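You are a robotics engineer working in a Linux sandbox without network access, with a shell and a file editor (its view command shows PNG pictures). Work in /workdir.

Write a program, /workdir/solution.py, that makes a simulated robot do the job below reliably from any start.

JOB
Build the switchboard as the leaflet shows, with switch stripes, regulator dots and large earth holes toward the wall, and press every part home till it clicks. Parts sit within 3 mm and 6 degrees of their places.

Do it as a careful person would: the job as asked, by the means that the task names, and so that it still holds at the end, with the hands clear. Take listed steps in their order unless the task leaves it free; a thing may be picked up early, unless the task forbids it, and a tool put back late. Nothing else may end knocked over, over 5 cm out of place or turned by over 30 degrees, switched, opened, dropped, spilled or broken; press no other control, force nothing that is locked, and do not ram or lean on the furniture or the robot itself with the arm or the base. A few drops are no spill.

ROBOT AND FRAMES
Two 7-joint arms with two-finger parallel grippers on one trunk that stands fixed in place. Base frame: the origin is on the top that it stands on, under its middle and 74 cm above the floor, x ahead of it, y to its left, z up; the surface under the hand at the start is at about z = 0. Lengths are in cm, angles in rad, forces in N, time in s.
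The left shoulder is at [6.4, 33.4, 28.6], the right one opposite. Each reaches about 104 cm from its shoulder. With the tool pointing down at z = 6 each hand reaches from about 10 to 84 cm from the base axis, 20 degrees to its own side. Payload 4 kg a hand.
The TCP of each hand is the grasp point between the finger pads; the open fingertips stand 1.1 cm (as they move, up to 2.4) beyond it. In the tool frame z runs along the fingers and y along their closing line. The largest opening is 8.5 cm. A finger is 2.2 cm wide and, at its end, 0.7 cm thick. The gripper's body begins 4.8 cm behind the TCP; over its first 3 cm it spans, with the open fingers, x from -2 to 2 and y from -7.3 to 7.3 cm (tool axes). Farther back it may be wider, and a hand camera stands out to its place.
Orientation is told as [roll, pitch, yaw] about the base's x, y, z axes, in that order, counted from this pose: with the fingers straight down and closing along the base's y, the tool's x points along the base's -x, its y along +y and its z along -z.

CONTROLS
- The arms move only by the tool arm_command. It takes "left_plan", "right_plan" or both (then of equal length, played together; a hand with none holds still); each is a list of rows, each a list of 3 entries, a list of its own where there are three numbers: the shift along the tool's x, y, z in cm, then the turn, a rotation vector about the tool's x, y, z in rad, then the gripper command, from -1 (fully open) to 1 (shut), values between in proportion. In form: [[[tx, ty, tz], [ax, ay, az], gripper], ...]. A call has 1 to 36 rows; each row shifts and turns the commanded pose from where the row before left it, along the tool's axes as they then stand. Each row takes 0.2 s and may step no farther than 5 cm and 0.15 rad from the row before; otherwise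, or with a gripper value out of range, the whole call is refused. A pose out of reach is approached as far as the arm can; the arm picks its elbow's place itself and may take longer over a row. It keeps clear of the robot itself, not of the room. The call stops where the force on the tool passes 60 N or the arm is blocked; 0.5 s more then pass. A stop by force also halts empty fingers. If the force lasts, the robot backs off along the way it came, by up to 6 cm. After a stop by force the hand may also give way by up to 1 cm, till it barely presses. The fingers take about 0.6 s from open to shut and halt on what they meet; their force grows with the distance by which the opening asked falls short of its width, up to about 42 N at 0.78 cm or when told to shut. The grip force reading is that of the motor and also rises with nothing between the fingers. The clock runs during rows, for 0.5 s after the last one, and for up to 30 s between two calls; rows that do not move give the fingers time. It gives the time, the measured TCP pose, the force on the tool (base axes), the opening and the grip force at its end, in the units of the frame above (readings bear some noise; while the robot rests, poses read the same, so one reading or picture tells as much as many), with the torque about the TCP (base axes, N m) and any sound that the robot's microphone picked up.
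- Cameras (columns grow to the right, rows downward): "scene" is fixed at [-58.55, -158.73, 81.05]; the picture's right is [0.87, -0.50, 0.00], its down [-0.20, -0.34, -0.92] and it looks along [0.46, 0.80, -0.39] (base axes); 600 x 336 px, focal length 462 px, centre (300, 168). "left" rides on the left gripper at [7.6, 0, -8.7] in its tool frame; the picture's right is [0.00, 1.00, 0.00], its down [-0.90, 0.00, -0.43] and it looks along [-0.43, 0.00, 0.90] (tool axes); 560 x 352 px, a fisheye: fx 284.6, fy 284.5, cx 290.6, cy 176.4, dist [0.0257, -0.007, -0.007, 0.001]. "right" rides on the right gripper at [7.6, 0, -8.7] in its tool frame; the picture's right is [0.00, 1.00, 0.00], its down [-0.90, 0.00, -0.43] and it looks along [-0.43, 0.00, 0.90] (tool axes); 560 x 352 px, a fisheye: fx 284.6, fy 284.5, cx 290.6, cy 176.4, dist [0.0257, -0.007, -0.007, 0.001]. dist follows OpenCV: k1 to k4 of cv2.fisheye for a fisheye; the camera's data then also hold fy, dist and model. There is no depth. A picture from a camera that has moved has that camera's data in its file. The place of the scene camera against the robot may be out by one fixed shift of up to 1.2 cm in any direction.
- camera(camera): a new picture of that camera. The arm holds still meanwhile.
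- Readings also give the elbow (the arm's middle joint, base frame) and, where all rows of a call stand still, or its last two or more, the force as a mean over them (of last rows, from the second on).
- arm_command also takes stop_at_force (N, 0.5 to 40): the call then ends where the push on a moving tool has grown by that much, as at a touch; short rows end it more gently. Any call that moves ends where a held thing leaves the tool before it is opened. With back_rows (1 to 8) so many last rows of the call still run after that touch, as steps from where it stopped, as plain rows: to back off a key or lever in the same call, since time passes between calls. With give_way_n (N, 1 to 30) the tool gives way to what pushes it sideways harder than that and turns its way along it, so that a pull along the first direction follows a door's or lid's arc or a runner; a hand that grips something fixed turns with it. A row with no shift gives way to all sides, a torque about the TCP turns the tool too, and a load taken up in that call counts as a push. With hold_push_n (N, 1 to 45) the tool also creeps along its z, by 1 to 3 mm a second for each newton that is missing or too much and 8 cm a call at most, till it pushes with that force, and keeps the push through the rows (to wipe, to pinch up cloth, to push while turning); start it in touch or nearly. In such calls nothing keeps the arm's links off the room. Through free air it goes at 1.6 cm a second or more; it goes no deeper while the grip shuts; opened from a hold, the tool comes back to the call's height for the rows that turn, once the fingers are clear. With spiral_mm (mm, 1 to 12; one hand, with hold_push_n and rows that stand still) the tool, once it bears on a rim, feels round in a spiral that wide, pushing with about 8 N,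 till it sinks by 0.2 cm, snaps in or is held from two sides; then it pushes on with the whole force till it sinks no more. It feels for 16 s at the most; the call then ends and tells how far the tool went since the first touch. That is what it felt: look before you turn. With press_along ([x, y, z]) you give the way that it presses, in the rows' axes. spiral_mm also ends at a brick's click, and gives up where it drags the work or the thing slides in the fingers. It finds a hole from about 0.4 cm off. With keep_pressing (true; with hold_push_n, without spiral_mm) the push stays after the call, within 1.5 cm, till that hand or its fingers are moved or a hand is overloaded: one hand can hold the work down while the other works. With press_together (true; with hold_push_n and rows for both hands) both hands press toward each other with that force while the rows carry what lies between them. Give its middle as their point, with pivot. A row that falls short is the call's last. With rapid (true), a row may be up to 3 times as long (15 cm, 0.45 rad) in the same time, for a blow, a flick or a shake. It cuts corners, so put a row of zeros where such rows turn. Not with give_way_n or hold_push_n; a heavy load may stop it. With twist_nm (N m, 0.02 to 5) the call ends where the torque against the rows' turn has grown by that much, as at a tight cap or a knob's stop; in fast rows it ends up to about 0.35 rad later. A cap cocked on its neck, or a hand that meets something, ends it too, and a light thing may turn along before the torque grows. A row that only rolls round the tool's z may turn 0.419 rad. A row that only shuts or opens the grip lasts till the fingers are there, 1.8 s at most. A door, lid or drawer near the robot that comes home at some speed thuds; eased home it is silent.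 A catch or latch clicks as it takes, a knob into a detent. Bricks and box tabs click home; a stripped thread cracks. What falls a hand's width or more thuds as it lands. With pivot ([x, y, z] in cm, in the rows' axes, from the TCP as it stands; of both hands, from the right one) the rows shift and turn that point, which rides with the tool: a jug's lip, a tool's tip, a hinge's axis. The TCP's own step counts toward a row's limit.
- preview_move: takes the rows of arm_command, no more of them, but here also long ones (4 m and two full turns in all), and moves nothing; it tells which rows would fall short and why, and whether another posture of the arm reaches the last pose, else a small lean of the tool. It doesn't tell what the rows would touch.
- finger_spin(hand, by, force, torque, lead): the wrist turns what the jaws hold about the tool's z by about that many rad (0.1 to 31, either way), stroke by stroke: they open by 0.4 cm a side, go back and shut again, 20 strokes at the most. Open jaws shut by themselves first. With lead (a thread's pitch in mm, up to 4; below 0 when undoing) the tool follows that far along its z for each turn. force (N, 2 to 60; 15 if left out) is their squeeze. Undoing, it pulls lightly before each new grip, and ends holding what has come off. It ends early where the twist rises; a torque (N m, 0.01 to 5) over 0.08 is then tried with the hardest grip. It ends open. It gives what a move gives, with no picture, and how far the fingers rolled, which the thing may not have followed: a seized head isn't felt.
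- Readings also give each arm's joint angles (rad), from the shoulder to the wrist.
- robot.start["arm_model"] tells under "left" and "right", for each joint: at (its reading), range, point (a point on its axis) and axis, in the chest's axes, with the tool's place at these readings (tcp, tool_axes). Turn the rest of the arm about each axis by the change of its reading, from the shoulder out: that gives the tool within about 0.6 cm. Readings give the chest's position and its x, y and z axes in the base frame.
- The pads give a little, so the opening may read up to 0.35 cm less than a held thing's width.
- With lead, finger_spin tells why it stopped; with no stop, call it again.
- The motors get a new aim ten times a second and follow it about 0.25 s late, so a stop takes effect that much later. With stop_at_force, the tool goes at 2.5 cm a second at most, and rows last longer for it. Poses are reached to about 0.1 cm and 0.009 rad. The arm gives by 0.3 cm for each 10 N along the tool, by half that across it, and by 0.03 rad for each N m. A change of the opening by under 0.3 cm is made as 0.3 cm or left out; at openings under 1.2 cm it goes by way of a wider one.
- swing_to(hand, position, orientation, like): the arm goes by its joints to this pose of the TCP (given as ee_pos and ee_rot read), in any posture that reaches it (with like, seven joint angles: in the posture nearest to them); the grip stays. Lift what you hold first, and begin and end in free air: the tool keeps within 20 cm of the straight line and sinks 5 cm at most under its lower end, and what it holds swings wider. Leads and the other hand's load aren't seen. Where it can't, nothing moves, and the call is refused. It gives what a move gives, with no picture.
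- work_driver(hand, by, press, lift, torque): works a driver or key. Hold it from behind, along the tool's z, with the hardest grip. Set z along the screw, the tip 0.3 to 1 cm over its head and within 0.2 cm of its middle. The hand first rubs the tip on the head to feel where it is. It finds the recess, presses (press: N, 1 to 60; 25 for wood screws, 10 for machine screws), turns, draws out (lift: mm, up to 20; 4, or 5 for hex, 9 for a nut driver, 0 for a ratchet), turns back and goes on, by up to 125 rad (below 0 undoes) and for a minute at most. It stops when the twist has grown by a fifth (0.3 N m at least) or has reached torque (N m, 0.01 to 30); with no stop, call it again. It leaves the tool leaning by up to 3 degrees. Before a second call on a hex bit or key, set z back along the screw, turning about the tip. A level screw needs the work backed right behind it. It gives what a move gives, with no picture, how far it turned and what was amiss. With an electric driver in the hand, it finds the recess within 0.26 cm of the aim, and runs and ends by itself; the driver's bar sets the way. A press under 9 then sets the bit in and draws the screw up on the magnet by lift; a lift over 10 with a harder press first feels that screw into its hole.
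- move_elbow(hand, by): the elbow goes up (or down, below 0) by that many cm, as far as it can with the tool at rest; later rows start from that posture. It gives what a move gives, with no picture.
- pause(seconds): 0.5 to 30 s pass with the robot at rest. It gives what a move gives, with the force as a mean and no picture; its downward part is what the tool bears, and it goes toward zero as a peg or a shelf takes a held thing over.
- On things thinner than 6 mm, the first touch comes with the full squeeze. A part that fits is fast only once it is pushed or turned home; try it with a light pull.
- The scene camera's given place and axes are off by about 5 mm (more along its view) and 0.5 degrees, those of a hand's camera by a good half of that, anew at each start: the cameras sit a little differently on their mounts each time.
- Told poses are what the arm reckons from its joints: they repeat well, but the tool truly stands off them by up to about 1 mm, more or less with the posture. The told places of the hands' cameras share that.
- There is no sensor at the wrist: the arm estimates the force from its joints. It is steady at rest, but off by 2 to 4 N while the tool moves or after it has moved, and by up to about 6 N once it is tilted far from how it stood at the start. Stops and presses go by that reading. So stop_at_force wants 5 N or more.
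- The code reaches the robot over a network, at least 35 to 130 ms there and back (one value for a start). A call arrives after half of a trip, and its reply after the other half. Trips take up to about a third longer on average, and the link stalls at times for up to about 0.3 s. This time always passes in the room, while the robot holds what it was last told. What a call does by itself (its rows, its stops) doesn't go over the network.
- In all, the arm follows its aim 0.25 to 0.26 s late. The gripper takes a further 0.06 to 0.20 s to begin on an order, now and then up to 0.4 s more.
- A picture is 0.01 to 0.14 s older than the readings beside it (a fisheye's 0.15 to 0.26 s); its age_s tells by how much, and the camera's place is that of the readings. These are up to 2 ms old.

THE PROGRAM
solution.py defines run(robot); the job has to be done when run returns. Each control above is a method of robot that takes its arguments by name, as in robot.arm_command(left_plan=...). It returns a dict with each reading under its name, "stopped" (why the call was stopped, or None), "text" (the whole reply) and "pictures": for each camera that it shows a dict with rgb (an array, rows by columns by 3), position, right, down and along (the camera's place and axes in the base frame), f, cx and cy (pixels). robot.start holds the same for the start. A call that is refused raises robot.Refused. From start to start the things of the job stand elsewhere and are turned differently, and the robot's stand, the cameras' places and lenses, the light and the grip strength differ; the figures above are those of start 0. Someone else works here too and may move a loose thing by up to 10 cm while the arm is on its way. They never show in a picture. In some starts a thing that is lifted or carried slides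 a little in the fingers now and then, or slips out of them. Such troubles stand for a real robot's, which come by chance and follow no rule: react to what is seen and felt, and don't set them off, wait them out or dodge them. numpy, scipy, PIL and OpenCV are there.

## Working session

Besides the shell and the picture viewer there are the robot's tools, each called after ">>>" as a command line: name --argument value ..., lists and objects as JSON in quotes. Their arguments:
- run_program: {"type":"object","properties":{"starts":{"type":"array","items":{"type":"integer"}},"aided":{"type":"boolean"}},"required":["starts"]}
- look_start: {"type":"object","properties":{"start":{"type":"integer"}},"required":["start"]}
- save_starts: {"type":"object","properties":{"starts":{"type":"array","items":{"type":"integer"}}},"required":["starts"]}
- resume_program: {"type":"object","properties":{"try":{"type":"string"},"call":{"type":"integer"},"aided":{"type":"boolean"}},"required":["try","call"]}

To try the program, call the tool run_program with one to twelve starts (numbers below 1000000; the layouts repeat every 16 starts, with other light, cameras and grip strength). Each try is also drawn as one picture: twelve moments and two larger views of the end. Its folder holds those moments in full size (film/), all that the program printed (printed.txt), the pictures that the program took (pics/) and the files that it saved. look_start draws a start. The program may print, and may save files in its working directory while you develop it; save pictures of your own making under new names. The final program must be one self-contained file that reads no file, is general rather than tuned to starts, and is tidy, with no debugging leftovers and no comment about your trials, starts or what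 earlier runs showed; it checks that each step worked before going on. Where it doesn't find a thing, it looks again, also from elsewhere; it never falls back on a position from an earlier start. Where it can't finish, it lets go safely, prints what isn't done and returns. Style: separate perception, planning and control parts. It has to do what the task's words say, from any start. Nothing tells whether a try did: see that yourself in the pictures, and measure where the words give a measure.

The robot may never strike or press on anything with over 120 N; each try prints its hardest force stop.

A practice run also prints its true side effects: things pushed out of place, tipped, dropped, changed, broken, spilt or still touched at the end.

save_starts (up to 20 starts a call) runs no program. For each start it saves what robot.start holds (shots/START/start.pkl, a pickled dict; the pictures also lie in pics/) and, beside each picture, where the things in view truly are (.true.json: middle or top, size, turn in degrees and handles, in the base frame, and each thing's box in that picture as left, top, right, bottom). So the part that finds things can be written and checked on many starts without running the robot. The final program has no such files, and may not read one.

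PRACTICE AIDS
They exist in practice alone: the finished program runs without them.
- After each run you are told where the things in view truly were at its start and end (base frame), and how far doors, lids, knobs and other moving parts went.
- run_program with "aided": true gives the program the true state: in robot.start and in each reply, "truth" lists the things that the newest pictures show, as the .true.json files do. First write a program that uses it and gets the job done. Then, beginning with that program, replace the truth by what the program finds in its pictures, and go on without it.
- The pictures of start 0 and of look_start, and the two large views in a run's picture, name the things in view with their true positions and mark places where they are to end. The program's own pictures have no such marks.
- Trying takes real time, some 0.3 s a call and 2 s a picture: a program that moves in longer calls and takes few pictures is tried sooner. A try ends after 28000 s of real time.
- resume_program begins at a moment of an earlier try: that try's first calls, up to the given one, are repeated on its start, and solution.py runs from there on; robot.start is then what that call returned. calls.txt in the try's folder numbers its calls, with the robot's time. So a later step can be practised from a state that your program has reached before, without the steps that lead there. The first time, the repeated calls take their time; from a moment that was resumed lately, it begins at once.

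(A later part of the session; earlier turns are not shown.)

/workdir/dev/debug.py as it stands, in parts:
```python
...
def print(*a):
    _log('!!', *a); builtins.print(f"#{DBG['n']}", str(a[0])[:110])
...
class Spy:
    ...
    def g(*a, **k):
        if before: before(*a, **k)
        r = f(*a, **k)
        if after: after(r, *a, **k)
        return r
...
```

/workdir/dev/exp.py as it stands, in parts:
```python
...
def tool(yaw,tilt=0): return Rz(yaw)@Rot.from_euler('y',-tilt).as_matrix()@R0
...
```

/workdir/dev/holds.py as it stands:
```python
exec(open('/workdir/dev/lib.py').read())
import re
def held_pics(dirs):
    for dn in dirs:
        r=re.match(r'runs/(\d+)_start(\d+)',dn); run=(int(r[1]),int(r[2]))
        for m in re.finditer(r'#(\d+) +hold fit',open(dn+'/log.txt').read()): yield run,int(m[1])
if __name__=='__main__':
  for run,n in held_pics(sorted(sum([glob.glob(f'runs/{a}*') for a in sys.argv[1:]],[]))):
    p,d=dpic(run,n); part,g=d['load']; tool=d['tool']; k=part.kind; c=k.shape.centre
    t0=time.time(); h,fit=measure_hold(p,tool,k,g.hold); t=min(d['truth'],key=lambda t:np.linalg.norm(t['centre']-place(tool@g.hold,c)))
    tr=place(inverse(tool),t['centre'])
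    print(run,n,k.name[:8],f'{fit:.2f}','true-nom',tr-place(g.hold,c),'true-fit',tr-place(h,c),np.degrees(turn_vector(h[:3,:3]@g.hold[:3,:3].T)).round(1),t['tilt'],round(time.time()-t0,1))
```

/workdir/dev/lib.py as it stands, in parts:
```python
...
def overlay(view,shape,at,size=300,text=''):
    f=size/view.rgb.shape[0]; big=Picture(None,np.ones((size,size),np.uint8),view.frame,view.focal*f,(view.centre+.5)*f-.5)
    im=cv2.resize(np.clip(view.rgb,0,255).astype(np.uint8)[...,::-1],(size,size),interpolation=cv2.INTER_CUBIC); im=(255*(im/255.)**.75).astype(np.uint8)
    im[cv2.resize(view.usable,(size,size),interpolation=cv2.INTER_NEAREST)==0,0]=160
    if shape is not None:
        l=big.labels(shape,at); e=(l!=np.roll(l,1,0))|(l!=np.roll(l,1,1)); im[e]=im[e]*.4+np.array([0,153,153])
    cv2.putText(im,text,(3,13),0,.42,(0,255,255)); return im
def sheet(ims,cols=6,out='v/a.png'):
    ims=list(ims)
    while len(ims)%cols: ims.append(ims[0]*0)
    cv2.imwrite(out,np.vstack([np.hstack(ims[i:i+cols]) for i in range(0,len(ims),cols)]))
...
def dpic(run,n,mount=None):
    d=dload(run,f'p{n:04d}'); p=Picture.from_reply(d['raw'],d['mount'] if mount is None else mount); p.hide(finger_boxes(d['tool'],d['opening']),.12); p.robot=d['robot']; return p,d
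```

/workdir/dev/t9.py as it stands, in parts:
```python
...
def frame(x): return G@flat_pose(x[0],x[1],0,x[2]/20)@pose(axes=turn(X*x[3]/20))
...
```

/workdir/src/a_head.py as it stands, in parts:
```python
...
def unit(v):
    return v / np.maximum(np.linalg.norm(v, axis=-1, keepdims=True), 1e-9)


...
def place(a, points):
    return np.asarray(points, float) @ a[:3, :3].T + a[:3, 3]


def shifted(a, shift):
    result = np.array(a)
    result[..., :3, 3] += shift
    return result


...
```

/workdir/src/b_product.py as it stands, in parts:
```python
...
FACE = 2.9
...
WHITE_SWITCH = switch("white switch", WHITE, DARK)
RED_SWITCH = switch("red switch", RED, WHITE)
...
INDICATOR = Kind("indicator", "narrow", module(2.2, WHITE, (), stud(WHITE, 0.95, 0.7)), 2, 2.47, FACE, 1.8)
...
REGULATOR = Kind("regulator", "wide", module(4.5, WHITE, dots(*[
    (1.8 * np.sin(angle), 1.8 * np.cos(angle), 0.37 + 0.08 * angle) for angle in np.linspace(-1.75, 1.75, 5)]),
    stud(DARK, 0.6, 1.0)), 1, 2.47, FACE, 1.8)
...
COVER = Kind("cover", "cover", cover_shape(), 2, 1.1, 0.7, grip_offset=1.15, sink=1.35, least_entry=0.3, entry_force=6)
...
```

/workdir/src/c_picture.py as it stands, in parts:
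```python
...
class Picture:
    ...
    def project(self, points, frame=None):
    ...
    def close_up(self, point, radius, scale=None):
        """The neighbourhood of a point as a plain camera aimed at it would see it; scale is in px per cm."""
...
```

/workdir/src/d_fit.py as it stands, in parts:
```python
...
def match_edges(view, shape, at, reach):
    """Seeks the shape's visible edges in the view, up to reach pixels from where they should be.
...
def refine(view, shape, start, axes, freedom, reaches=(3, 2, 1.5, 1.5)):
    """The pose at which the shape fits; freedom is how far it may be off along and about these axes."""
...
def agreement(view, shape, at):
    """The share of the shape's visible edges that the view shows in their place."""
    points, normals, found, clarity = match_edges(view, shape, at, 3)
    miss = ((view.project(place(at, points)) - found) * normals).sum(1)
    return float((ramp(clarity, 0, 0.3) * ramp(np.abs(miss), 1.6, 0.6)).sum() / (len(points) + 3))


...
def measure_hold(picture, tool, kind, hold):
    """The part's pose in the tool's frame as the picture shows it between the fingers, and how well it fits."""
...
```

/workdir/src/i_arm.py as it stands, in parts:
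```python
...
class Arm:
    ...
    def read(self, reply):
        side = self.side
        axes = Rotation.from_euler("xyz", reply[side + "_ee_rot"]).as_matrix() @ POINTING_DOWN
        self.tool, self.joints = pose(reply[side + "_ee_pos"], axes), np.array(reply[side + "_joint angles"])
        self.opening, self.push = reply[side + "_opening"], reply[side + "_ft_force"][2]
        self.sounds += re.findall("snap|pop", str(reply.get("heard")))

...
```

>>> run_program --starts '[0,1,2,3,4,7]' --aided true

```text
start 0: the program ran to its end; ended at 1414 s after 794 calls; force stops 0; side effects: none; picture: runs/016_start0/film.png
truly, at the start (base frame, cm): white switch module middle [24.9, 14.3, 1.1], turned -51.0 degrees; white switch module middle [0.3, -8.8, 1.1], turned -97.0 degrees; white switch module middle [17.9, 4.2, 1.1], turned 98.0 degrees; grey blank module middle [10.5, 11.1, 1.1], turned -9.0 degrees; white switch module middle [34.6, 18.6, 1.1], turned -150.0 degrees; white switch module middle [12.1, -8.9, 1.1], turned 168.0 degrees; regulator module middle [22.3, -61.7, 2.0], turned -71.0 degrees; outlet module middle [16.6, -42.6, 1.5], turned 133.0 degrees; red switch module middle [36.7, 29.9, 1.1], turned 78.0 degrees; indicator module middle [49.3, 23.9, 1.1], turned -10.0 degrees; grey blank module middle [12.8, -19.8, 1.1], turned 64.0 degrees; red switch module middle [11.1, 24.9, 1.1], turned 143.0 degrees; outlet module middle [14.8, -57.0, 1.5], turned 33.0 degrees; regulator grip middle [32.1, 3.6, 0.8], turned 74.0 degrees; orange lens middle [15.7, 32.3, 0.7], turned 74.0 degrees; switchboard cover middle [37.0, -49.5, 2.0], turned -89.0 degrees
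truly, at the end (base frame, cm): white switch module middle [33.8, -11.5, 4.9], turned -90.0 degrees; white switch module middle [33.8, -18.4, 4.9], turned -90.0 degrees; white switch module middle [33.8, -16.1, 4.9], turned -90.0 degrees; grey blank module middle [26.3, -16.1, 4.7], turned -90.0 degrees; white switch module middle [33.8, -6.9, 4.9], turned -90.0 degrees; white switch module middle [33.8, -9.2, 4.9], turned -90.0 degrees; regulator module middle [33.8, -21.9, 5.2], turned -90.0 degrees; outlet module middle [26.3, -21.9, 4.7], turned -90.0 degrees; red switch module middle [26.3, -18.4, 4.9], turned -90.0 degrees; indicator module middle [26.3, -13.8, 5.0], turned -90.0 degrees; grey blank module middle [33.8, -13.8, 4.7], turned 90.0 degrees; red switch module middle [26.3, -11.5, 5.0], turned -90.0 degrees; outlet module middle [26.3, -8.1, 4.7], turned -90.0 degrees; regulator grip middle [32.1, 3.6, 0.8], turned 74.0 degrees; switchboard cover middle [37.0, -49.5, 2.0], turned -89.0 degrees
#158 Trying again, since the fingers did not get the white switch.
#705 Trying again, since the red switch does not go into its place.
#779 Trying again, since no hand can take a lens.
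#780 Trying again, since no hand can take a lens.
#781 Trying again, since no hand can take a lens.
#782 Trying again, since no hand can take a lens.
#783 Trying again, since no hand can take a lens.
#784 Trying again, since no hand can take a lens.
#785 Trying again, since no hand can take a lens.
#786 Trying again, since no hand can take a lens.
#787 Trying again, since no hand can take a lens.
#788 Stopped, since no hand can take a lens.
#790 Not fitted: lens, regulator grip, cover

start 1: the program ran to its end; ended at 1500 s after 974 calls; force stops 0; side effects: none; picture: runs/016_start1/film.png
truly, at the start (base frame, cm): white switch module middle [21.3, -6.3, 1.1], turned 180.0 degrees; white switch module middle [13.2, -19.0, 1.1], turned -69.0 degrees; white switch module middle [40.5, 1.7, 1.1], turned 41.0 degrees; grey blank module middle [22.7, -24.9, 1.1], turned -11.0 degrees; white switch module middle [7.7, 9.1, 1.1], turned -8.0 degrees; white switch module middle [4.8, -21.5, 1.1], turned 118.0 degrees; regulator module middle [44.3, -46.3, 2.0], turned 157.0 degrees; outlet module middle [53.5, -11.4, 1.5], turned 148.0 degrees; red switch module middle [10.5, 18.0, 1.1], turned -103.0 degrees; indicator module middle [26.4, 21.5, 1.1], turned 57.0 degrees; grey blank module middle [24.1, 4.6, 1.1], turned 39.0 degrees; red switch module middle [13.0, -8.8, 1.1], turned 45.0 degrees; outlet module middle [36.1, -37.3, 1.5], turned -70.0 degrees; regulator grip middle [36.1, 5.9, 0.8], turned 35.0 degrees; orange lens middle [31.3, 8.4, 0.7], turned 127.0 degrees; switchboard cover middle [63.0, -41.2, 2.0], turned -35.0 degrees
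truly, at the end (base frame, cm): white switch module middle [39.1, -12.6, 4.9], turned -45.0 degrees; white switch module middle [37.5, -10.9, 4.9], turned -45.0 degrees; white switch module middle [35.9, -9.3, 4.9], turned -45.0 degrees; grey blank module middle [37.0, -21.2, 4.7], turned -45.0 degrees; white switch module middle [44.0, -17.4, 4.9], turned -45.0 degrees; white switch module middle [42.4, -15.8, 4.9], turned -45.0 degrees; regulator module middle [46.4, -19.9, 5.2], turned -45.0 degrees; outlet module middle [41.1, -25.2, 4.7], turned -45.0 degrees; red switch module middle [38.7, -22.7, 4.9], turned -45.0 degrees; indicator module middle [35.4, -19.5, 5.0], turned 135.0 degrees; grey blank module middle [40.8, -14.2, 4.7], turned 135.0 degrees; red switch module middle [33.8, -17.9, 4.9], turned -45.0 degrees; outlet module middle [31.4, -15.5, 4.7], turned -45.0 degrees; regulator grip middle [36.1, 5.9, 0.8], turned 35.0 degrees; orange lens middle [25.4, 1.2, 0.7], turned 104.0 degrees; switchboard cover middle [63.0, -41.2, 2.0], turned -35.0 degrees
#517 Trying again, since the indicator does not go into its place.
#705 Trying again, since the lens does not show between the fingers as it should.
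#735 Trying again, since the lens does not show between the fingers as it should.
#781 Trying again, since the lens does not go into its place.
#827 Trying again, since the lens does not go into its place.
#846 Trying again, since the lens does not show between the fingers as it should.
#867 Trying again, since the lens does not show between the fingers as it should.
#889 Trying again, since the lens does not show between the fingers as it should.
#911 Trying again, since the lens does not show between the fingers as it should.
#932 Trying again, since the lens does not show between the fingers as it should.
#953 Stopped, since the lens does not show between the fingers as it should.
#969 Not fitted: lens, regulator grip, cover

start 2: the program ran to its end; ended at 1442 s after 955 calls; force stops 0; side effects: none; picture: runs/016_start2/film.png
truly, at the start (base frame, cm): white switch module middle [31.8, 42.6, 1.1], turned -155.0 degrees; white switch module middle [58.0, 45.1, 1.1], turned 153.0 degrees; white switch module middle [76.2, 24.6, 1.1], turned -155.0 degrees; grey blank module middle [77.9, 43.5, 1.1], turned 14.0 degrees; white switch module middle [69.1, 32.1, 1.1], turned -79.0 degrees; white switch module middle [63.7, 37.3, 1.1], turned -110.0 degrees; regulator module middle [7.4, 16.2, 2.0], turned 34.0 degrees; outlet module middle [27.5, 34.4, 1.5], turned -104.0 degrees; red switch module middle [50.5, 61.7, 1.1], turned -8.0 degrees; indicator module middle [41.4, 41.5, 1.1], turned 31.0 degrees; grey blank module middle [74.8, 37.6, 1.1], turned 44.0 degrees; red switch module middle [44.9, 48.4, 1.1], turned 101.0 degrees; outlet module middle [14.1, 11.4, 1.5], turned -173.0 degrees; regulator grip middle [84.8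, 48.9, 0.8], turned -129.0 degrees; orange lens middle [64.0, 62.4, 0.7], turned -88.0 degrees; switchboard cover middle [25.5, -2.2, 2.0], turned -145.0 degrees
truly, at the end (base frame, cm): white switch module middle [51.1, 24.5, 4.9], turned -135.0 degrees; white switch module middle [54.3, 27.8, 4.9], turned -135.0 degrees; white switch module middle [46.2, 19.6, 4.9], turned -135.0 degrees; grey blank module middle [42.5, 26.6, 4.7], turned 45.0 degrees; white switch module middle [47.8, 21.2, 4.9], turned -135.0 degrees; white switch module middle [52.7, 26.1, 4.9], turned -135.0 degrees; regulator module middle [43.7, 17.2, 5.2], turned -135.0 degrees; outlet module middle [38.4, 22.5, 4.7], turned -135.0 degrees; red switch module middle [45.8, 29.8, 4.9], turned -135.0 degrees; indicator module middle [44.1, 28.2, 5.1], turned -135.0 degrees; grey blank module middle [49.5, 22.9, 4.7], turned 45.0 degrees; red switch module middle [40.9, 24.9, 4.9], turned -135.0 degrees; outlet module middle [48.2, 32.3, 4.7], turned -135.0 degrees; regulator grip middle [84.8, 48.9, 0.8], turned -129.0 degrees; orange lens middle [58.4, 44.3, 0.7], turned 55.0 degrees; switchboard cover middle [25.5, -2.2, 2.0], turned -145.0 degrees
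#705 Trying again, since the lens does not go into its place.
#726 Trying again, since the lens does not show between the fingers as it should.
#744 Trying again, since the lens does not show between the fingers as it should.
#772 Trying again, since the lens does not show between the fingers as it should.
#790 Trying again, since the lens does not show between the fingers as it should.
#809 Trying again, since the lens does not show between the fingers as it should.
#827 Trying again, since the lens does not show between the fingers as it should.
#852 Trying again, since the lens does not show between the fingers as it should.
#917 Trying again, since the lens does not show between the fingers as it should.
#945 Stopped, since the lens does not show between the fingers as it should.
#955 Not fitted: lens, regulator grip, cover

start 3: the program ran to its end; ended at 1424 s after 762 calls; force stops 1, the hardest at 60 N; side effects: none; picture: runs/016_start3/film.png
truly, at the start (base frame, cm): white switch module middle [39.5, -36.0, 1.1], turned 54.0 degrees; white switch module middle [43.3, -47.2, 1.1], turned -127.0 degrees; white switch module middle [31.0, -3.8, 1.1], turned -77.0 degrees; grey blank module middle [16.9, -25.6, 1.1], turned 108.0 degrees; white switch module middle [9.8, -8.1, 1.1], turned -37.0 degrees; white switch module middle [28.1, -17.9, 1.1], turned 70.0 degrees; regulator module middle [59.3, -47.4, 2.0], turned 132.0 degrees; outlet module middle [51.8, -53.3, 1.5], turned 91.0 degrees; red switch module middle [32.4, -43.1, 1.1], turned -40.0 degrees; indicator module middle [52.9, -11.9, 1.1], turned 86.0 degrees; grey blank module middle [45.2, -1.9, 1.1], turned 48.0 degrees; red switch module middle [34.3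, 4.6, 1.1], turned 167.0 degrees; outlet module middle [62.6, -57.2, 1.5], turned 94.0 degrees; regulator grip middle [31.4, 20.0, 0.8], turned 65.0 degrees; orange lens middle [26.0, 1.2, 0.7], turned 48.0 degrees; switchboard cover middle [67.7, -37.9, 2.0], turned -43.0 degrees
truly, at the end (base frame, cm): white switch module middle [44.6, -18.0, 4.9], turned -45.0 degrees; white switch module middle [46.2, -19.6, 4.9], turned -45.0 degrees; white switch module middle [43.0, -16.4, 4.9], turned -45.0 degrees; grey blank module middle [47.8, -21.2, 4.7], turned -45.0 degrees; white switch module middle [51.1, -24.5, 4.9], turned -45.0 degrees; white switch module middle [49.5, -22.9, 4.9], turned -45.0 degrees; regulator module middle [53.5, -27.0, 5.2], turned -45.0 degrees; outlet module middle [38.4, -22.5, 4.7], turned -45.0 degrees; red switch module middle [40.9, -25.0, 4.9], turned -45.0 degrees; indicator module middle [52.9, -11.9, 1.1], turned 86.0 degrees; grey blank module middle [31.5, -7.1, 1.5], turned 121.0 degrees; red switch module middle [34.3, 4.6, 1.1], turned 167.0 degrees; outlet module middle [62.6, -57.2, 1.5], turned 94.0 degrees; regulator grip middle [31.4, 20.0, 0.8], turned 65.0 degrees; orange lens middle [26.0, 1.2, 0.7], turned 48.0 degrees; switchboard cover middle [67.7, -37.9, 2.0], turned -43.0 degrees
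#173 Trying again, since the fingers did not get the white switch.
#384 Trying again, since there is no clear way for the arm.
#553 Trying again, since the fingers met something at the indicator.
#571 Trying again, since the fingers did not get the indicator.
#581 Trying again, since the fingers did not get the indicator.
#602 Trying again, since the fingers met something at the indicator.
#609 Trying again, since the fingers met something at the indicator.
#641 Trying again, since the fingers met something at the indicator.
#698 Trying again, since the fingers did not get the indicator.
#730 Trying again, since the indicator cannot be made out.
#740 Trying again, since the fingers did not get the indicator.
#758 Stopped, since the fingers did not get the indicator.
#762 Not fitted: indicator, blank, red switch, outlet, lens, regulator grip, cover

start 4: the program ran to its end; ended at 6395 s after 3424 calls; force stops 0; side effects: none; picture: runs/016_start4/film.png
truly, at the start (base frame, cm): white switch module middle [38.3, 38.5, 1.1], turned 118.0 degrees; white switch module middle [65.2, 54.2, 1.1], turned -149.0 degrees; white switch module middle [71.1, 46.5, 1.1], turned -59.0 degrees; grey blank module middle [58.7, 43.5, 1.1], turned -32.0 degrees; white switch module middle [79.4, 30.5, 1.1], turned -36.0 degrees; white switch module middle [30.0, 48.7, 1.1], turned -87.0 degrees; regulator module middle [12.1, 8.9, 2.0], turned -104.0 degrees; outlet module middle [0.1, 15.4, 1.5], turned 116.0 degrees; red switch module middle [33.8, 32.8, 1.1], turned 113.0 degrees; indicator module middle [67.5, 64.1, 1.1], turned -20.0 degrees; grey blank module middle [83.1, 40.0, 1.1], turned -31.0 degrees; red switch module middle [72.0,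 28.2, 1.1], turned 57.0 degrees; outlet module middle [25.9, 14.1, 1.5], turned -83.0 degrees; regulator grip middle [57.3, 50.3, 0.8], turned 163.0 degrees; orange lens middle [62.8, 36.6, 0.7], turned 16.0 degrees; switchboard cover middle [32.2, 0.8, 2.0], turned -138.0 degrees
truly, at the end (base frame, cm): white switch module middle [51.1, 24.5, 4.9], turned -135.0 degrees; white switch module middle [47.8, 21.3, 4.9], turned -135.0 degrees; white switch module middle [54.3, 27.8, 4.9], turned -135.0 degrees; grey blank module middle [49.5, 22.9, 4.7], turned -135.0 degrees; white switch module middle [37.4, 50.7, 1.5], turned -35.0 degrees; white switch module middle [52.7, 26.1, 4.9], turned -135.0 degrees; regulator module middle [12.1, 8.9, 2.0], turned -104.0 degrees; outlet module middle [0.1, 15.4, 1.5], turned 116.0 degrees; red switch module middle [33.8, 32.8, 1.1], turned 113.0 degrees; indicator module middle [67.5, 64.1, 1.1], turned -20.0 degrees; grey blank module middle [83.1, 40.0, 1.1], turned -31.0 degrees; red switch module middle [72.0, 28.2, 1.1], turned 57.0 degrees; outlet module middle [25.9, 14.1, 1.5], turned -83.0 degrees; regulator grip middle [57.3, 50.3, 0.8], turned 163.0 degrees; orange lens middle [62.8, 36.6, 0.7], turned 16.0 degrees; switchboard cover middle [32.2, 0.8, 2.0], turned -138.0 degrees
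#170 Trying again, since the white switch slipped out of the fingers.
#320 Trying again, since the white switch slipped out of the fingers.
#501 Trying again, since no white switch is to be found.
#678 Trying again, since no white switch is to be found.
#862 Trying again, since no white switch is to be found.
#1042 Trying again, since no white switch is to be found.
#1220 Trying again, since no white switch is to be found.
#1401 Trying again, since no white switch is to be found.
#1579 Trying again, since no white switch is to be found.
#1820 Trying again, since no white switch is to be found.
#2000 Trying again, since no white switch is to be found.
#2176 Trying again, since no white switch is to be found.
#2355 Trying again, since no white switch is to be found.
#2536 Trying again, since no white switch is to be found.
#2713 Trying again, since no white switch is to be found.
#2887 Trying again, since no white switch is to be found.
#3062 Trying again, since no white switch is to be found.
#3238 Trying again, since no white switch is to be found.
#3419 Stopped, since no white switch is to be found.
#3422 Not fitted: white switch, regulator, outlet, red switch, indicator, blank, red switch, outlet, lens, regulator

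start 7: the program ran to its end; ended at 1386 s after 832 calls; force stops 0; side effects: none; picture: runs/016_start7/film.png
truly, at the start (base frame, cm): white switch module middle [6.7, -22.6, 1.1], turned -82.0 degrees; white switch module middle [27.8, -31.6, 1.1], turned -44.0 degrees; white switch module middle [28.7, 3.9, 1.1], turned -53.0 degrees; grey blank module middle [36.8, 7.0, 1.1], turned -133.0 degrees; white switch module middle [12.0, 6.7, 1.1], turned 77.0 degrees; white switch module middle [25.2, 15.2, 1.1], turned -145.0 degrees; regulator module middle [43.1, -39.1, 2.0], turned 133.0 degrees; outlet module middle [54.3, -52.1, 1.5], turned -105.0 degrees; red switch module middle [26.4, -4.5, 1.1], turned -150.0 degrees; indicator module middle [15.4, -22.5, 1.1], turned 131.0 degrees; grey blank module middle [51.1, -9.2, 1.1], turned 58.0 degrees; red switch module middle [19.4, -12.5, 1.1], turned -38.0 degrees; outlet module middle [49.0, -45.4, 1.5], turned -159.0 degrees; regulator grip middle [10.5, -9.6, 0.8], turned 54.0 degrees; orange lens middle [7.1, 12.4, 0.7], turned 133.0 degrees; switchboard cover middle [61.6, -35.1, 2.0], turned -63.0 degrees
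truly, at the end (base frame, cm): white switch module middle [42.3, -15.9, 4.9], turned -45.0 degrees; white switch module middle [39.1, -12.6, 4.9], turned -45.0 degrees; white switch module middle [35.9, -9.3, 4.9], turned -45.0 degrees; grey blank module middle [37.1, -21.1, 4.7], turned -45.0 degrees; white switch module middle [44.0, -17.5, 4.9], turned -45.0 degrees; white switch module middle [37.5, -10.9, 4.9], turned -45.0 degrees; regulator module middle [46.4, -19.9, 5.2], turned -45.0 degrees; outlet module middle [41.1, -25.2, 4.7], turned -45.0 degrees; red switch module middle [33.8, -17.9, 4.9], turned -45.0 degrees; indicator module middle [35.5, -19.5, 5.0], turned 135.0 degrees; grey blank module middle [40.8, -14.2, 4.7], turned -45.0 degrees; red switch module middle [38.7, -22.7, 4.9], turned -45.0 degrees; outlet module middle [31.4, -15.5, 4.7], turned -45.0 degrees; regulator grip middle [46.4, -19.9, 6.9], turned 29.0 degrees; orange lens middle [35.5, -19.5, 6.8], turned 145.0 degrees; switchboard cover middle [38.9, -17.7, 5.6], turned -45.0 degrees
#719 Trying again, since the regulator grip does not go into its place.
#765 Trying again, since the regulator grip does not go into its place.
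#832 The switchboard is built.
```

```bash
cd /workdir; ls -la --time-style=full-iso runs/016_start*/log.txt runs/016_start*/p000?.pkl | awk '{print $7,$9}' | grep -v "p000[6-9]"
```

```text
02:28:08.623206005 runs/016_start0/log.txt
02:03:04.992090938 runs/016_start0/p0004.pkl
02:31:30.403348918 runs/016_start1/log.txt
02:03:19.524195762 runs/016_start1/p0004.pkl
02:30:13.000187062 runs/016_start2/log.txt
02:03:05.268592062 runs/016_start2/p0004.pkl
02:27:03.714290404 runs/016_start3/log.txt
02:03:17.143976584 runs/016_start3/p0004.pkl
03:53:24.498831595 runs/016_start4/log.txt
02:03:04.809036539 runs/016_start4/p0004.pkl
02:28:08.887608083 runs/016_start7/log.txt
02:03:05.726034495 runs/016_start7/p0004.pkl
```

```bash
cd /workdir; cat > dev/lg.sh <<'EOF'
#!/bin/bash
# lg.sh run start from to
awk -v a=$3 -v b=$4 '{n=substr($2,2)+0} n>=a && n<=b' /workdir/runs/$(printf %03d $1)_start$2/log.txt | cut -c8-${5:-175} | sed 's/  */ /g; s/\[ /[/g'
EOF
chmod +x dev/lg.sh; dev/lg.sh 16 7 640 840 | grep -v "^#[0-9]* push"; echo; dev/lg.sh 16 0 660 700 
```

```text
#643 feel 28 STOP left [0.08 -0.04 1.21] push 3.6
#648 ~ arm_command {'heard': 'snap'}
#652 seated fit 0.87 off [0.09 0.02 -0.28] rot [0.4 0.6 0.1] | true outlet modu d=[-0.01 -0.02 0.05] yaw -45.0 tilt 0
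#652 === seat 13 lens
#657 take r lens at [7.09 12.44 0.69] up 1.00 tilt 0 w 1.6/2.9 cost 22 doubt 0.0 -> seat 0 | true orange lens d=[0.01 -0.04 0.01] yaw 133.0 tilt 0
#663 hold fit 0.48 d [-0.01 -0.05 0.03] rot [-0.1 0.3 -0. ] | true orange lens d=[0.02 0.03 0.06] yaw 145.0 tilt 0
#666 feel 6 STOP left [0. -0.02 0.09] push 1.8
#672 ~ arm_command {'heard': 'snap'}
#672 feel 28 ok left [0.08 0.01 1.05] push 28.3
#676 seated fit 0.82 off [0.08 0.06 -0.12] rot [-0. -0.5 0. ] | true orange lens d=[0.11 0.02 -0. ] yaw 145.0 tilt 0
#676 === seat 14 regulator grip
#685 take l regulator grip at [10.4 -9.47 0.78] up 1.00 tilt 0 w 2.6/3.9 cost 22 doubt 0.0 -> seat 0 | true regulator g d=[0.1 -0.13 0.02] yaw 54.0 tilt 0
#691 hold fit 0.56 d [0.19 0.01 -0.1 ] rot [0. -17.8 0. ] | true regulator g d=[-0.06 0.03 -0.15] yaw 35.0 tilt 0
#694 hold fit 0.49 d [-0.03 0.01 -0.03] rot [0. 1.2 -0. ] | true regulator g d=[0. 0.04 -0.19] yaw 36.0 tilt 18
#697 feel 6 STOP left [-0.03 -0.02 0.6 ] push 1.3
#701 hold fit 0.48 d [0.02 -0. -0.02] rot [0. 0.1 -0. ] | true regulator g d=[0.04 0.02 -0.19] yaw 35.0 tilt 18
#704 feel 6 STOP left [-0.01 -0.05 0.62] push 1.5
#708 hold fit 0.51 d [0. -0.03 -0.02] rot [0. 0.1 -0. ] | true regulator g d=[0.02 0.07 -0.2 ] yaw 35.0 tilt 17
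#711 feel 6 STOP left [0.01 -0.01 0.62] push 1.5
#715 hold fit 0.53 d [0.03 0.03 -0. ] rot [0. -0.5 -0. ] | true regulator g d=[0.04 0.02 -0.2 ] yaw 35.0 tilt 17
#718 feel 6 STOP left [-0. -0.03 0.62] push 2.5
#719 !! Trying again, since the regulator grip does not go into its place.
#723 hold fit 0.54 d [0.09 0.05 -0.06] rot [-0.1 -2.2 0. ] | true regulator g d=[0.06 0.09 -0.32] yaw -10.0 tilt 16
#725 feel 6 STOP left [-0. -0. 0.41] push 0.8
#727 === seat 14 regulator grip
#731 take l regulator grip at [23.07 -29.97 0.8 ] up 1.00 tilt 0 w 2.6/3.9 cost 5 doubt 0.0 -> seat 0 | true regulator g d=[0.13 -0.13 0. ] yaw -12.0 tilt 0
#737 hold fit 0.56 d [0.15 -0.01 -0.1 ] rot [0. -17.2 0. ] | true regulator g d=[0.01 0.07 -0.11] yaw 31.0 tilt 0
#740 hold fit 0.49 d [0.02 0.02 -0.03] rot [-0.1 1.1 0. ] | true regulator g d=[0.07 0.01 -0.14] yaw 31.0 tilt 17
#743 feel 6 STOP left [-0.03 -0.03 0.57] push 1.1
#747 hold fit 0.57 d [0.09 -0.01 -0.09] rot [0. -3.2 -0. ] | true regulator g d=[-0.05 0.12 -0.28] yaw 31.0 tilt 17
#750 feel 6 STOP left [0.01 -0.01 0.74] push 3.2
#754 hold fit 0.58 d [0. -0.01 -0.04] rot [-0. -0.1 0. ] | true regulator g d=[-0.06 0.09 -0.33] yaw 31.0 tilt 17
#757 feel 6 STOP left [-0.03 -0.01 0.79] push 1.9
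#761 hold fit 0.56 d [0.05 0. -0.01] rot [-0. 0.4 -0. ] | true regulator g d=[-0.02 0.02 -0.28] yaw 31.0 tilt 17
#764 feel 6 STOP left [0.03 -0.07 0.82] push 1.1
#765 !! Trying again, since the regulator grip does not go into its place.
#769 hold fit 0.37 d [-0.14 0.05 0.01] rot [0. -30.6 0. ] | true regulator g d=[0.05 -0.02 -0.25] yaw -14.0 tilt 18
#771 feel 6 STOP left [0.01 0.08 0.46] push 2.7
#773 === seat 14 regulator grip
#777 take l regulator grip at [20.23 -26.95 0.78] up 1.00 tilt 0 w 2.6/3.9 cost 6 doubt 0.0 -> seat 0 | true regulator g d=[0.07 -0.05 0.02] yaw -14.0 tilt 0
#783 hold fit 0.51 d [0.01 -0.03 0.1 ] rot [0. -5.1 0. ] | true regulator g d=[0.08 -0.02 -0.01] yaw 29.0 tilt 0
#786 feel 6 ok left [0.03 -0.05 0.2 ] push 4.5
#793 feel 28 ok left [0.08 -0.08 1.15] push 16.0
#796 ~ arm_command {'heard': 'snap'}
#800 seated fit 0.77 off [-0.01 -0. -0.18] rot [-0.1 0.1 -0.1] | true regulator g d=[0.1 -0.1 0. ] yaw 29.0 tilt 0
#800 === seat 15 cover
#809 take r cover at [61.49 -35.07 1.92] up 1.00 tilt 0 w 2.8/4.1 cost 33 doubt 0.0 -> seat 0 | true switchboard d=[0.11 -0.03 0.08] yaw -63.0 tilt 0
#816 hold fit 0.83 d [0.01 0.03 0. ] rot [0.1 0.2 0.2] | true switchboard d=[0.07 -0.01 0.07] yaw -45.0 tilt 0
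#819 feel 6 STOP left [-0.02 -0. 0.7 ] push 2.4
#825 ~ arm_command {'stopped': "stopped in row 10 (right hand): the force on the tool changed by as much as was asked; the commanded pose now lies on the row's line, 
#825 feel 28 STOP left [-0.04 -0.02 1.15] push 2.9
#829 seated fit 0.61 off [-0.02 -0.03 0.01] rot [0.1 0.1 0.1] | true switchboard d=[0.06 -0.03 0.05] yaw -45.0 tilt 0
#832 !! The switchboard is built.
#832 cpu 82

#661 feel 6 ok left [0.06 -0.02 0.06] push 2.3
#667 take r red switch at [25.31 12.04 1.65] up 1.00 tilt 0 w 4.5/5.8 cost 12 doubt 99.2 -> seat 0 | true red switch d=[0.09 0.06 0.05] yaw 0.0 tilt 0
#673 hold fit 0.55 d [0.39 -0.1 0.16] rot [-0.3 8.4 0.1] | true red switch d=[0.12 -0.47 -0.37] yaw -91.0 tilt 1
#676 feel 20.0 STOP left [-0.01 0.03 1.83] push 1.2
#680 hold fit 0.56 d [-0.03 0.03 0. ] rot [0.2 0.2 0.1] | true red switch d=[0.16 -0.46 -0.27] yaw -91.0 tilt 1
#683 feel 20.0 STOP left [0.03 0.06 1.81] push 2.2
#687 hold fit 0.55 d [-0.01 -0.03 0.01] rot [0.1 -0.2 -0.1] | true red switch d=[0.12 -0.38 -0.35] yaw -91.0 tilt 1
#690 feel 20.0 STOP left [0.01 0.07 1.8 ] push 3.4
#694 hold fit 0.55 d [-0.01 -0.03 0.01] rot [0.1 0.1 -0. ] | true red switch d=[0.15 -0.37 -0.33] yaw -90.0 tilt 1
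#697 feel 20.0 STOP left [-0.03 0.11 1.78] push 4.1
```

```bash
cd /workdir; python dev/holds.py 016 > /tmp/holds.txt; python - <<'EOF'
import re
L=open('/tmp/holds.txt').read().splitlines(); print(len(L))
last=None
for l in L:
    a=[list(map(float,x.split())) for x in re.findall(r'\[([^\]]*)\]',l)]; fit=float(re.search(r' (\d\.\d\d) true',l)[1])
    key=l.split(')')[0]+l.split()[3]
    bad=max(map(abs,a[1]))>0.22 or fit<0.5 or abs(abs(a[2][1]))>3.5 or max(map(abs,a[0]))>0.3
    if bad and key!=last: print(re.sub(' +',' ',l))
    last=key if bad else None
EOF
```

```text
242
(16, 0) 295 blank 0.75 true-nom [ 0.15 -0.01 -0.24] true-fit [ 0.3 0.01 -0.3 ] [-0.1 -2.1 0.2] 0 0.1
(16, 0) 572 indicato 0.73 true-nom [-0.03 0.02 -0.07] true-fit [ 0.19 0.05 -0.23] [-0.1 -2. 0.1] 0 0.1
(16, 0) 618 blank 0.75 true-nom [-0. 0.06 -0.14] true-fit [ 0.21 0.06 -0.26] [ 0. -2.1 -0.2] 0 0.1
(16, 0) 673 red swit 0.55 true-nom [-0.08 0.03 0.52] true-fit [-0.47 0.13 0.37] [-0.3 8.4 0.1] 1 0.1
(16, 1) 211 blank 0.77 true-nom [0.03 0.03 0.03] true-fit [ 0.16 0.02 -0.24] [-0. 1. 0.1] 3 0.1
(16, 1) 469 indicato 0.66 true-nom [ 0.02 -0.01 -0.07] true-fit [ 0.13 -0.03 -0.26] [ 0. -2.5 -0. ] 0 0.1
(16, 1) 522 indicato 0.70 true-nom [ 0.16 -0.04 -0.27] true-fit [ 0.23 -0.05 -0.29] [ 0.1 0.1 -0.1] 1 0.1
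(16, 1) 705 lens 0.38 true-nom [-0.05 0.01 -0.01] true-fit [-0.08 0. 0.15] [ 0. 29.8 -0. ] 0 0.1
(16, 1) 846 lens 0.37 true-nom [-0.12 0.03 0.05] true-fit [-0.2 0.04 0.2 ] [-0. 30.7 0. ] 0 0.1
(16, 2) 504 indicato 0.70 true-nom [ 0.14 0.04 -0.15] true-fit [ 0.25 -0.01 -0.26] [ 0.1 -1.5 0. ] 1 0.1
(16, 2) 557 blank 0.77 true-nom [ 0.12 -0.01 -0.16] true-fit [ 0.26 -0.04 -0.24] [-0. -1.2 0.1] 1 0.1
(16, 2) 677 lens 0.47 true-nom [-0.01 0.09 -0.03] true-fit [-0.11 0.09 0.16] [ 0. 36.1 0. ] 0 0.1
(16, 2) 890 lens 0.54 true-nom [-0.24 0.02 -0.11] true-fit [-0.1 -0. 0.28] [ 0.1 -21. -0.1] 90 0.1
(16, 4) 231 white sw 0.72 true-nom [-0.25 -0.01 0.16] true-fit [-0.13 -0.03 0.15] [0.1 3.8 0. ] 3 0.1
(16, 4) 278 blank 0.78 true-nom [ 0.11 -0.03 -0.1 ] true-fit [ 0.25 -0.02 -0.28] [-0. -2.1 0. ] 0 0.1
(16, 7) 495 indicato 0.59 true-nom [0. 0. 0.08] true-fit [ 0.1 -0.01 -0.13] [ 0.1 4. -0.1] 0 0.1
(16, 7) 520 blank 0.71 true-nom [-0.03 0.02 0.03] true-fit [-0.05 -0.01 -0.06] [-0. 3.7 -0. ] 86 0.1
(16, 7) 663 lens 0.48 true-nom [-0.01 -0.01 -0.03] true-fit [ 0.01 0.04 -0.06] [-0.1 0.3 -0. ] 0 0.1
(16, 7) 691 regulato 0.56 true-nom [0.13 0.03 0.04] true-fit [-0.06 0.02 0.15] [ 0. -17.8 0. ] 0 0.1
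(16, 7) 723 regulato 0.54 true-nom [-0.09 -0.02 0.22] true-fit [-0.18 -0.06 0.28] [-0.1 -2.2 0. ] 16 0.1
```

```bash
cd /workdir; cat > dev/seehold.py <<'EOF'
exec(open('/workdir/dev/lib.py').read())
ims=[]
for a in sys.argv[1:]:
    r,s,n=map(int,a.split(','))
    p,d=dpic((r,s),n); part,g=d['load']; tool=d['tool']; k=part.kind; p.usable[:]=1
    h,fit=measure_hold(p,tool,k,g.hold)
    v=p.close_up(place(tool@g.hold,k.shape.centre),3.6 if k.family!='cap' else 2.6,30)
    ims+=[overlay(v,None,None,260,a),overlay(v,k.shape,tool@g.hold,260,f'nominal {agreement(v,k.shape,tool@g.hold):.2f}'),overlay(v,k.shape,tool@h,260,f'fit {fit:.2f}')]
sheet(ims,6)
EOF
python dev/seehold.py 16,0,673 16,0,618 16,1,469 16,2,504 16,1,705 16,2,677 16,7,691 16,7,783
```

```text
(no output)
```

View /workdir/v/a.png

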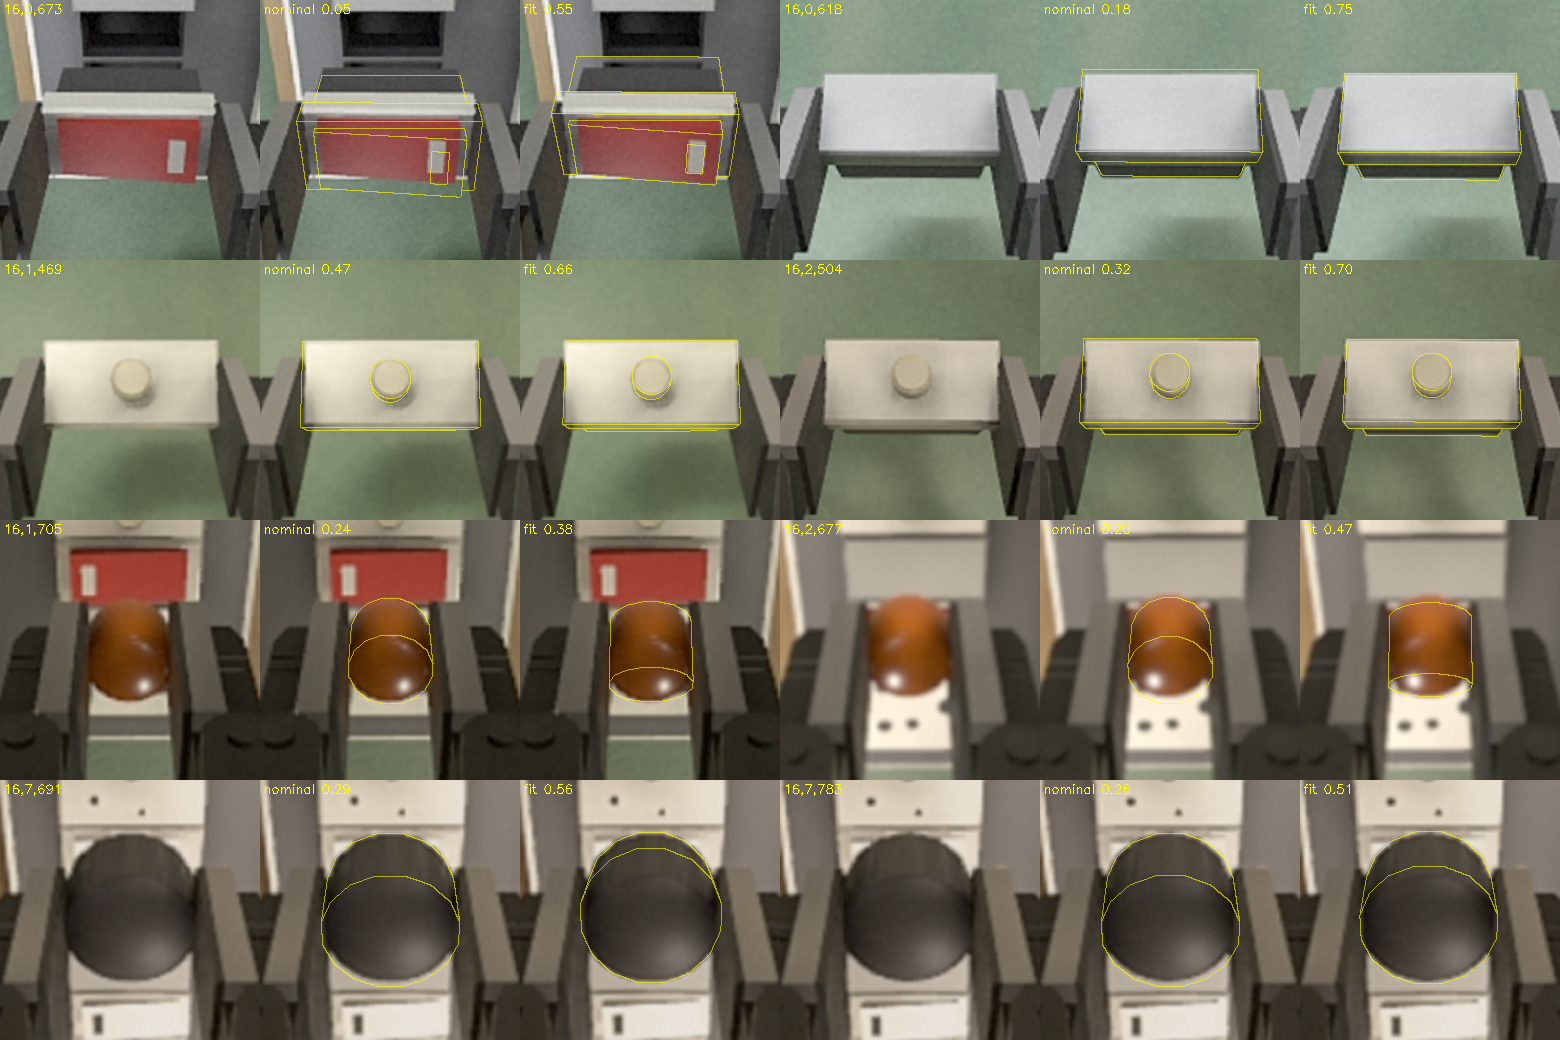

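```bash
cd /workdir; cat > /tmp/t.py <<'EOF'
import sys; sys.argv=['x']; __name__='x'
exec(open('/workdir/dev/holds.py').read())
from collections import defaultdict
R=defaultdict(list)
def gather(p,k,at):
    sh=k.shape; v=p.close_up(place(at,sh.centre),5,24)
    at=refine(v,sh,at,v.frame[:3,:3],[.2,.2,0,0,0,.01])
    pts,nor,found,cl=match_edges(v,sh,at,3); 
    for P,N,F,C in zip(pts,nor,found,cl):
        if C<.3: continue
        px=v.project(place(at,P)); miss=(F-px)@N
        g=[(v.project(place(at,P+.01*a))-px)@N/.01 for a in (X,Y)]
        a=int(abs(g[1])>abs(g[0]))
        if abs(g[a])<8: continue
        if k.family=='cap' or (k in(INDICATOR,REGULATOR) and P[2]>FACE+.01):
            r=unit(P*[1,1,0]); gr=(v.project(place(at,P+.01*r))-px)@N/.01
            if abs(gr)>8: R[k.name,'round',round(P[2],1),'side' if abs(N[0])>.8 else 'far' if (r@at[:3,:3].T)@(v.eye-at[:3,3])<0 else 'near'].append(miss/gr)
        else: R[k.name,'xy'[a],round(float(P[a]),2) if a and k in (WHITE_SWITCH,RED_SWITCH) and abs(P[a])<1.6 else round(abs(float(P[a])),2),round(float(P[2]),1) if P[2]<=FACE+.001 else 'top'].append(miss/g[a]*np.sign(P[a]))
for run,n in held_pics(sorted(glob.glob('runs/016*'))):
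    p,d=dpic(run,n); part,g=d['load']; tool=d['tool']; k=part.kind; c=k.shape.centre; p.usable[:]=1
    t=min(d['truth'],key=lambda t:np.linalg.norm(t['centre']-place(tool@g.hold,c)))
    at=tool@g.hold
    if t['tilt']>1 or at[2,2]<.999 or k is COVER: continue
    gather(p,k,shifted(at,t['centre']-place(at,c)))
for key in sorted(R,key=str):
    if len(R[key])>25: print(*key,len(R[key]),np.percentile(R[key],[25,50,75]).round(3).tolist())
EOF
python /tmp/t.py
```

```text
blank x 0.68 0.0 35 [-0.003, 0.01, 0.05]
blank x 0.98 0.3 212 [-0.052, -0.037, -0.021]
blank x 1.1 2.0 232 [0.0, 0.007, 0.014]
blank x 1.1 2.9 332 [-0.096, -0.028, -0.001]
blank y 2.0 0.4 38 [-0.031, -0.006, 0.001]
blank y 2.0 0.7 38 [-0.022, -0.007, 0.003]
blank y 2.0 1.0 38 [-0.022, -0.006, 0.003]
blank y 2.0 1.3 32 [-0.016, -0.007, 0.002]
blank y 2.0 1.6 26 [-0.012, -0.003, 0.004]
blank y 2.25 2.9 269 [-0.083, -0.066, -0.038]
indicator round 3.0 side 27 [-0.004, 0.003, 0.022]
indicator round 3.6 near 52 [-0.078, 0.022, 0.042]
indicator x 0.98 0.3 119 [-0.036, -0.026, -0.015]
indicator x 1.1 2.0 150 [-0.001, 0.004, 0.017]
indicator x 1.1 2.9 255 [-0.106, -0.037, -0.008]
indicator y 2.25 2.9 169 [-0.086, -0.069, -0.051]
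lens round 0.0 near 293 [-0.031, -0.017, -0.0]
lens round 0.0 side 122 [0.048, 0.084, 0.115]
lens round 0.1 side 71 [0.025, 0.074, 0.117]
lens round 1.4 far 348 [-0.06, -0.023, -0.001]
lens round 1.4 side 77 [-0.07, 0.044, 0.088]
outlet x 0.38 2.9 48 [-0.028, -0.003, 0.037]
outlet x 0.61 2.9 48 [-0.016, 0.005, 0.02]
outlet x 0.69 2.9 48 [-0.017, -0.006, 0.004]
outlet x 1.09 2.9 48 [-0.015, 0.003, 0.023]
outlet x 1.23 2.9 49 [-0.014, -0.003, 0.006]
outlet x 2.12 0.3 133 [0.003, 0.013, 0.026]
outlet x 2.25 2.0 180 [0.034, 0.049, 0.06]
outlet x 2.25 2.9 260 [-0.066, -0.047, -0.023]
outlet y 0.04 2.9 36 [-0.013, 0.007, 0.026]
outlet y 0.09 2.9 52 [-0.007, 0.005, 0.016]
outlet y 0.11 2.9 26 [-0.008, 0.003, 0.017]
outlet y 0.34 2.9 36 [-0.028, -0.014, 0.006]
outlet y 0.39 2.9 52 [-0.021, -0.011, -0.005]
outlet y 0.41 2.9 26 [-0.022, -0.017, -0.008]
outlet y 0.82 2.9 26 [0.002, 0.02, 0.028]
outlet y 0.91 2.9 44 [-0.009, 0.006, 0.022]
outlet y 0.93 2.9 52 [-0.014, -0.001, 0.009]
outlet y 0.99 2.9 36 [-0.007, 0.002, 0.014]
outlet y 1.41 2.9 37 [-0.022, -0.002, 0.008]
outlet y 1.47 2.9 52 [-0.019, -0.007, 0.002]
outlet y 1.49 2.9 44 [-0.022, -0.011, 0.007]
outlet y 1.58 2.9 26 [-0.0, 0.016, 0.029]
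outlet y 2.25 2.9 354 [-0.098, -0.051, -0.019]
red switch x 0.5 top 72 [-0.004, 0.014, 0.04]
red switch x 0.9 top 411 [-0.023, -0.007, 0.006]
red switch x 0.9 2.9 200 [-0.024, 0.001, 0.06]
red switch x 0.98 0.3 157 [-0.028, -0.016, -0.008]
red switch x 1.1 2.0 242 [0.016, 0.027, 0.04]
red switch x 1.1 2.9 327 [-0.107, -0.065, 0.026]
red switch y 1.05 top 72 [-0.006, -0.002, 0.003]
red switch y 1.45 top 72 [0.014, 0.019, 0.027]
red switch y 1.83 top 207 [-0.036, -0.024, -0.014]
red switch y 2.0 0.4 32 [-0.017, -0.006, 0.001]
red switch y 2.0 0.7 32 [-0.011, -0.002, 0.004]
red switch y 2.0 1.0 32 [-0.013, -0.004, 0.001]
red switch y 2.0 1.3 32 [-0.007, -0.003, 0.003]
red switch y 2.25 2.2 28 [-0.053, -0.044, 0.008]
red switch y 2.25 2.5 29 [-0.064, -0.049, -0.017]
red switch y 2.25 2.8 26 [-0.064, -0.047, -0.026]
red switch y 2.25 2.9 284 [-0.081, -0.068, -0.055]
regulator grip round 0.0 near 30 [-0.056, -0.041, -0.028]
regulator grip round 1.6 far 30 [-0.052, -0.04, -0.036]
regulator round 3.9 far 30 [-0.071, -0.061, -0.052]
regulator round 3.9 side 36 [-0.033, -0.02, -0.002]
regulator x 2.12 0.3 62 [-0.002, 0.007, 0.018]
regulator x 2.25 2.0 75 [0.035, 0.043, 0.05]
regulator x 2.25 2.9 121 [-0.063, -0.039, -0.004]
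regulator y 2.25 2.9 175 [-0.074, -0.049, -0.012]
white switch x 0.5 top 212 [-0.005, 0.007, 0.016]
white switch x 0.9 top 1200 [-0.014, -0.003, 0.01]
white switch x 0.9 2.9 558 [-0.038, -0.027, -0.013]
white switch x 0.98 0.3 573 [-0.017, -0.005, 0.002]
white switch x 1.1 2.0 753 [0.025, 0.038, 0.053]
white switch x 1.1 2.9 903 [-0.091, -0.072, 0.035]
white switch y 1.05 top 220 [0.004, 0.011, 0.016]
white switch y 1.45 top 220 [-0.005, 0.001, 0.005]
white switch y 1.83 top 741 [-0.025, -0.017, -0.009]
white switch y 2.0 0.4 104 [-0.012, -0.004, 0.003]
white switch y 2.0 0.7 105 [-0.01, 0.0, 0.007]
white switch y 2.0 1.0 104 [-0.008, 0.0, 0.006]
white switch y 2.0 1.3 98 [-0.004, 0.002, 0.008]
white switch y 2.0 1.6 65 [0.001, 0.008, 0.017]
white switch y 2.25 2.2 89 [-0.05, -0.032, -0.018]
white switch y 2.25 2.5 90 [-0.054, -0.036, -0.019]
white switch y 2.25 2.8 75 [-0.054, -0.034, -0.024]
white switch y 2.25 2.9 779 [-0.086, -0.072, -0.057]
```

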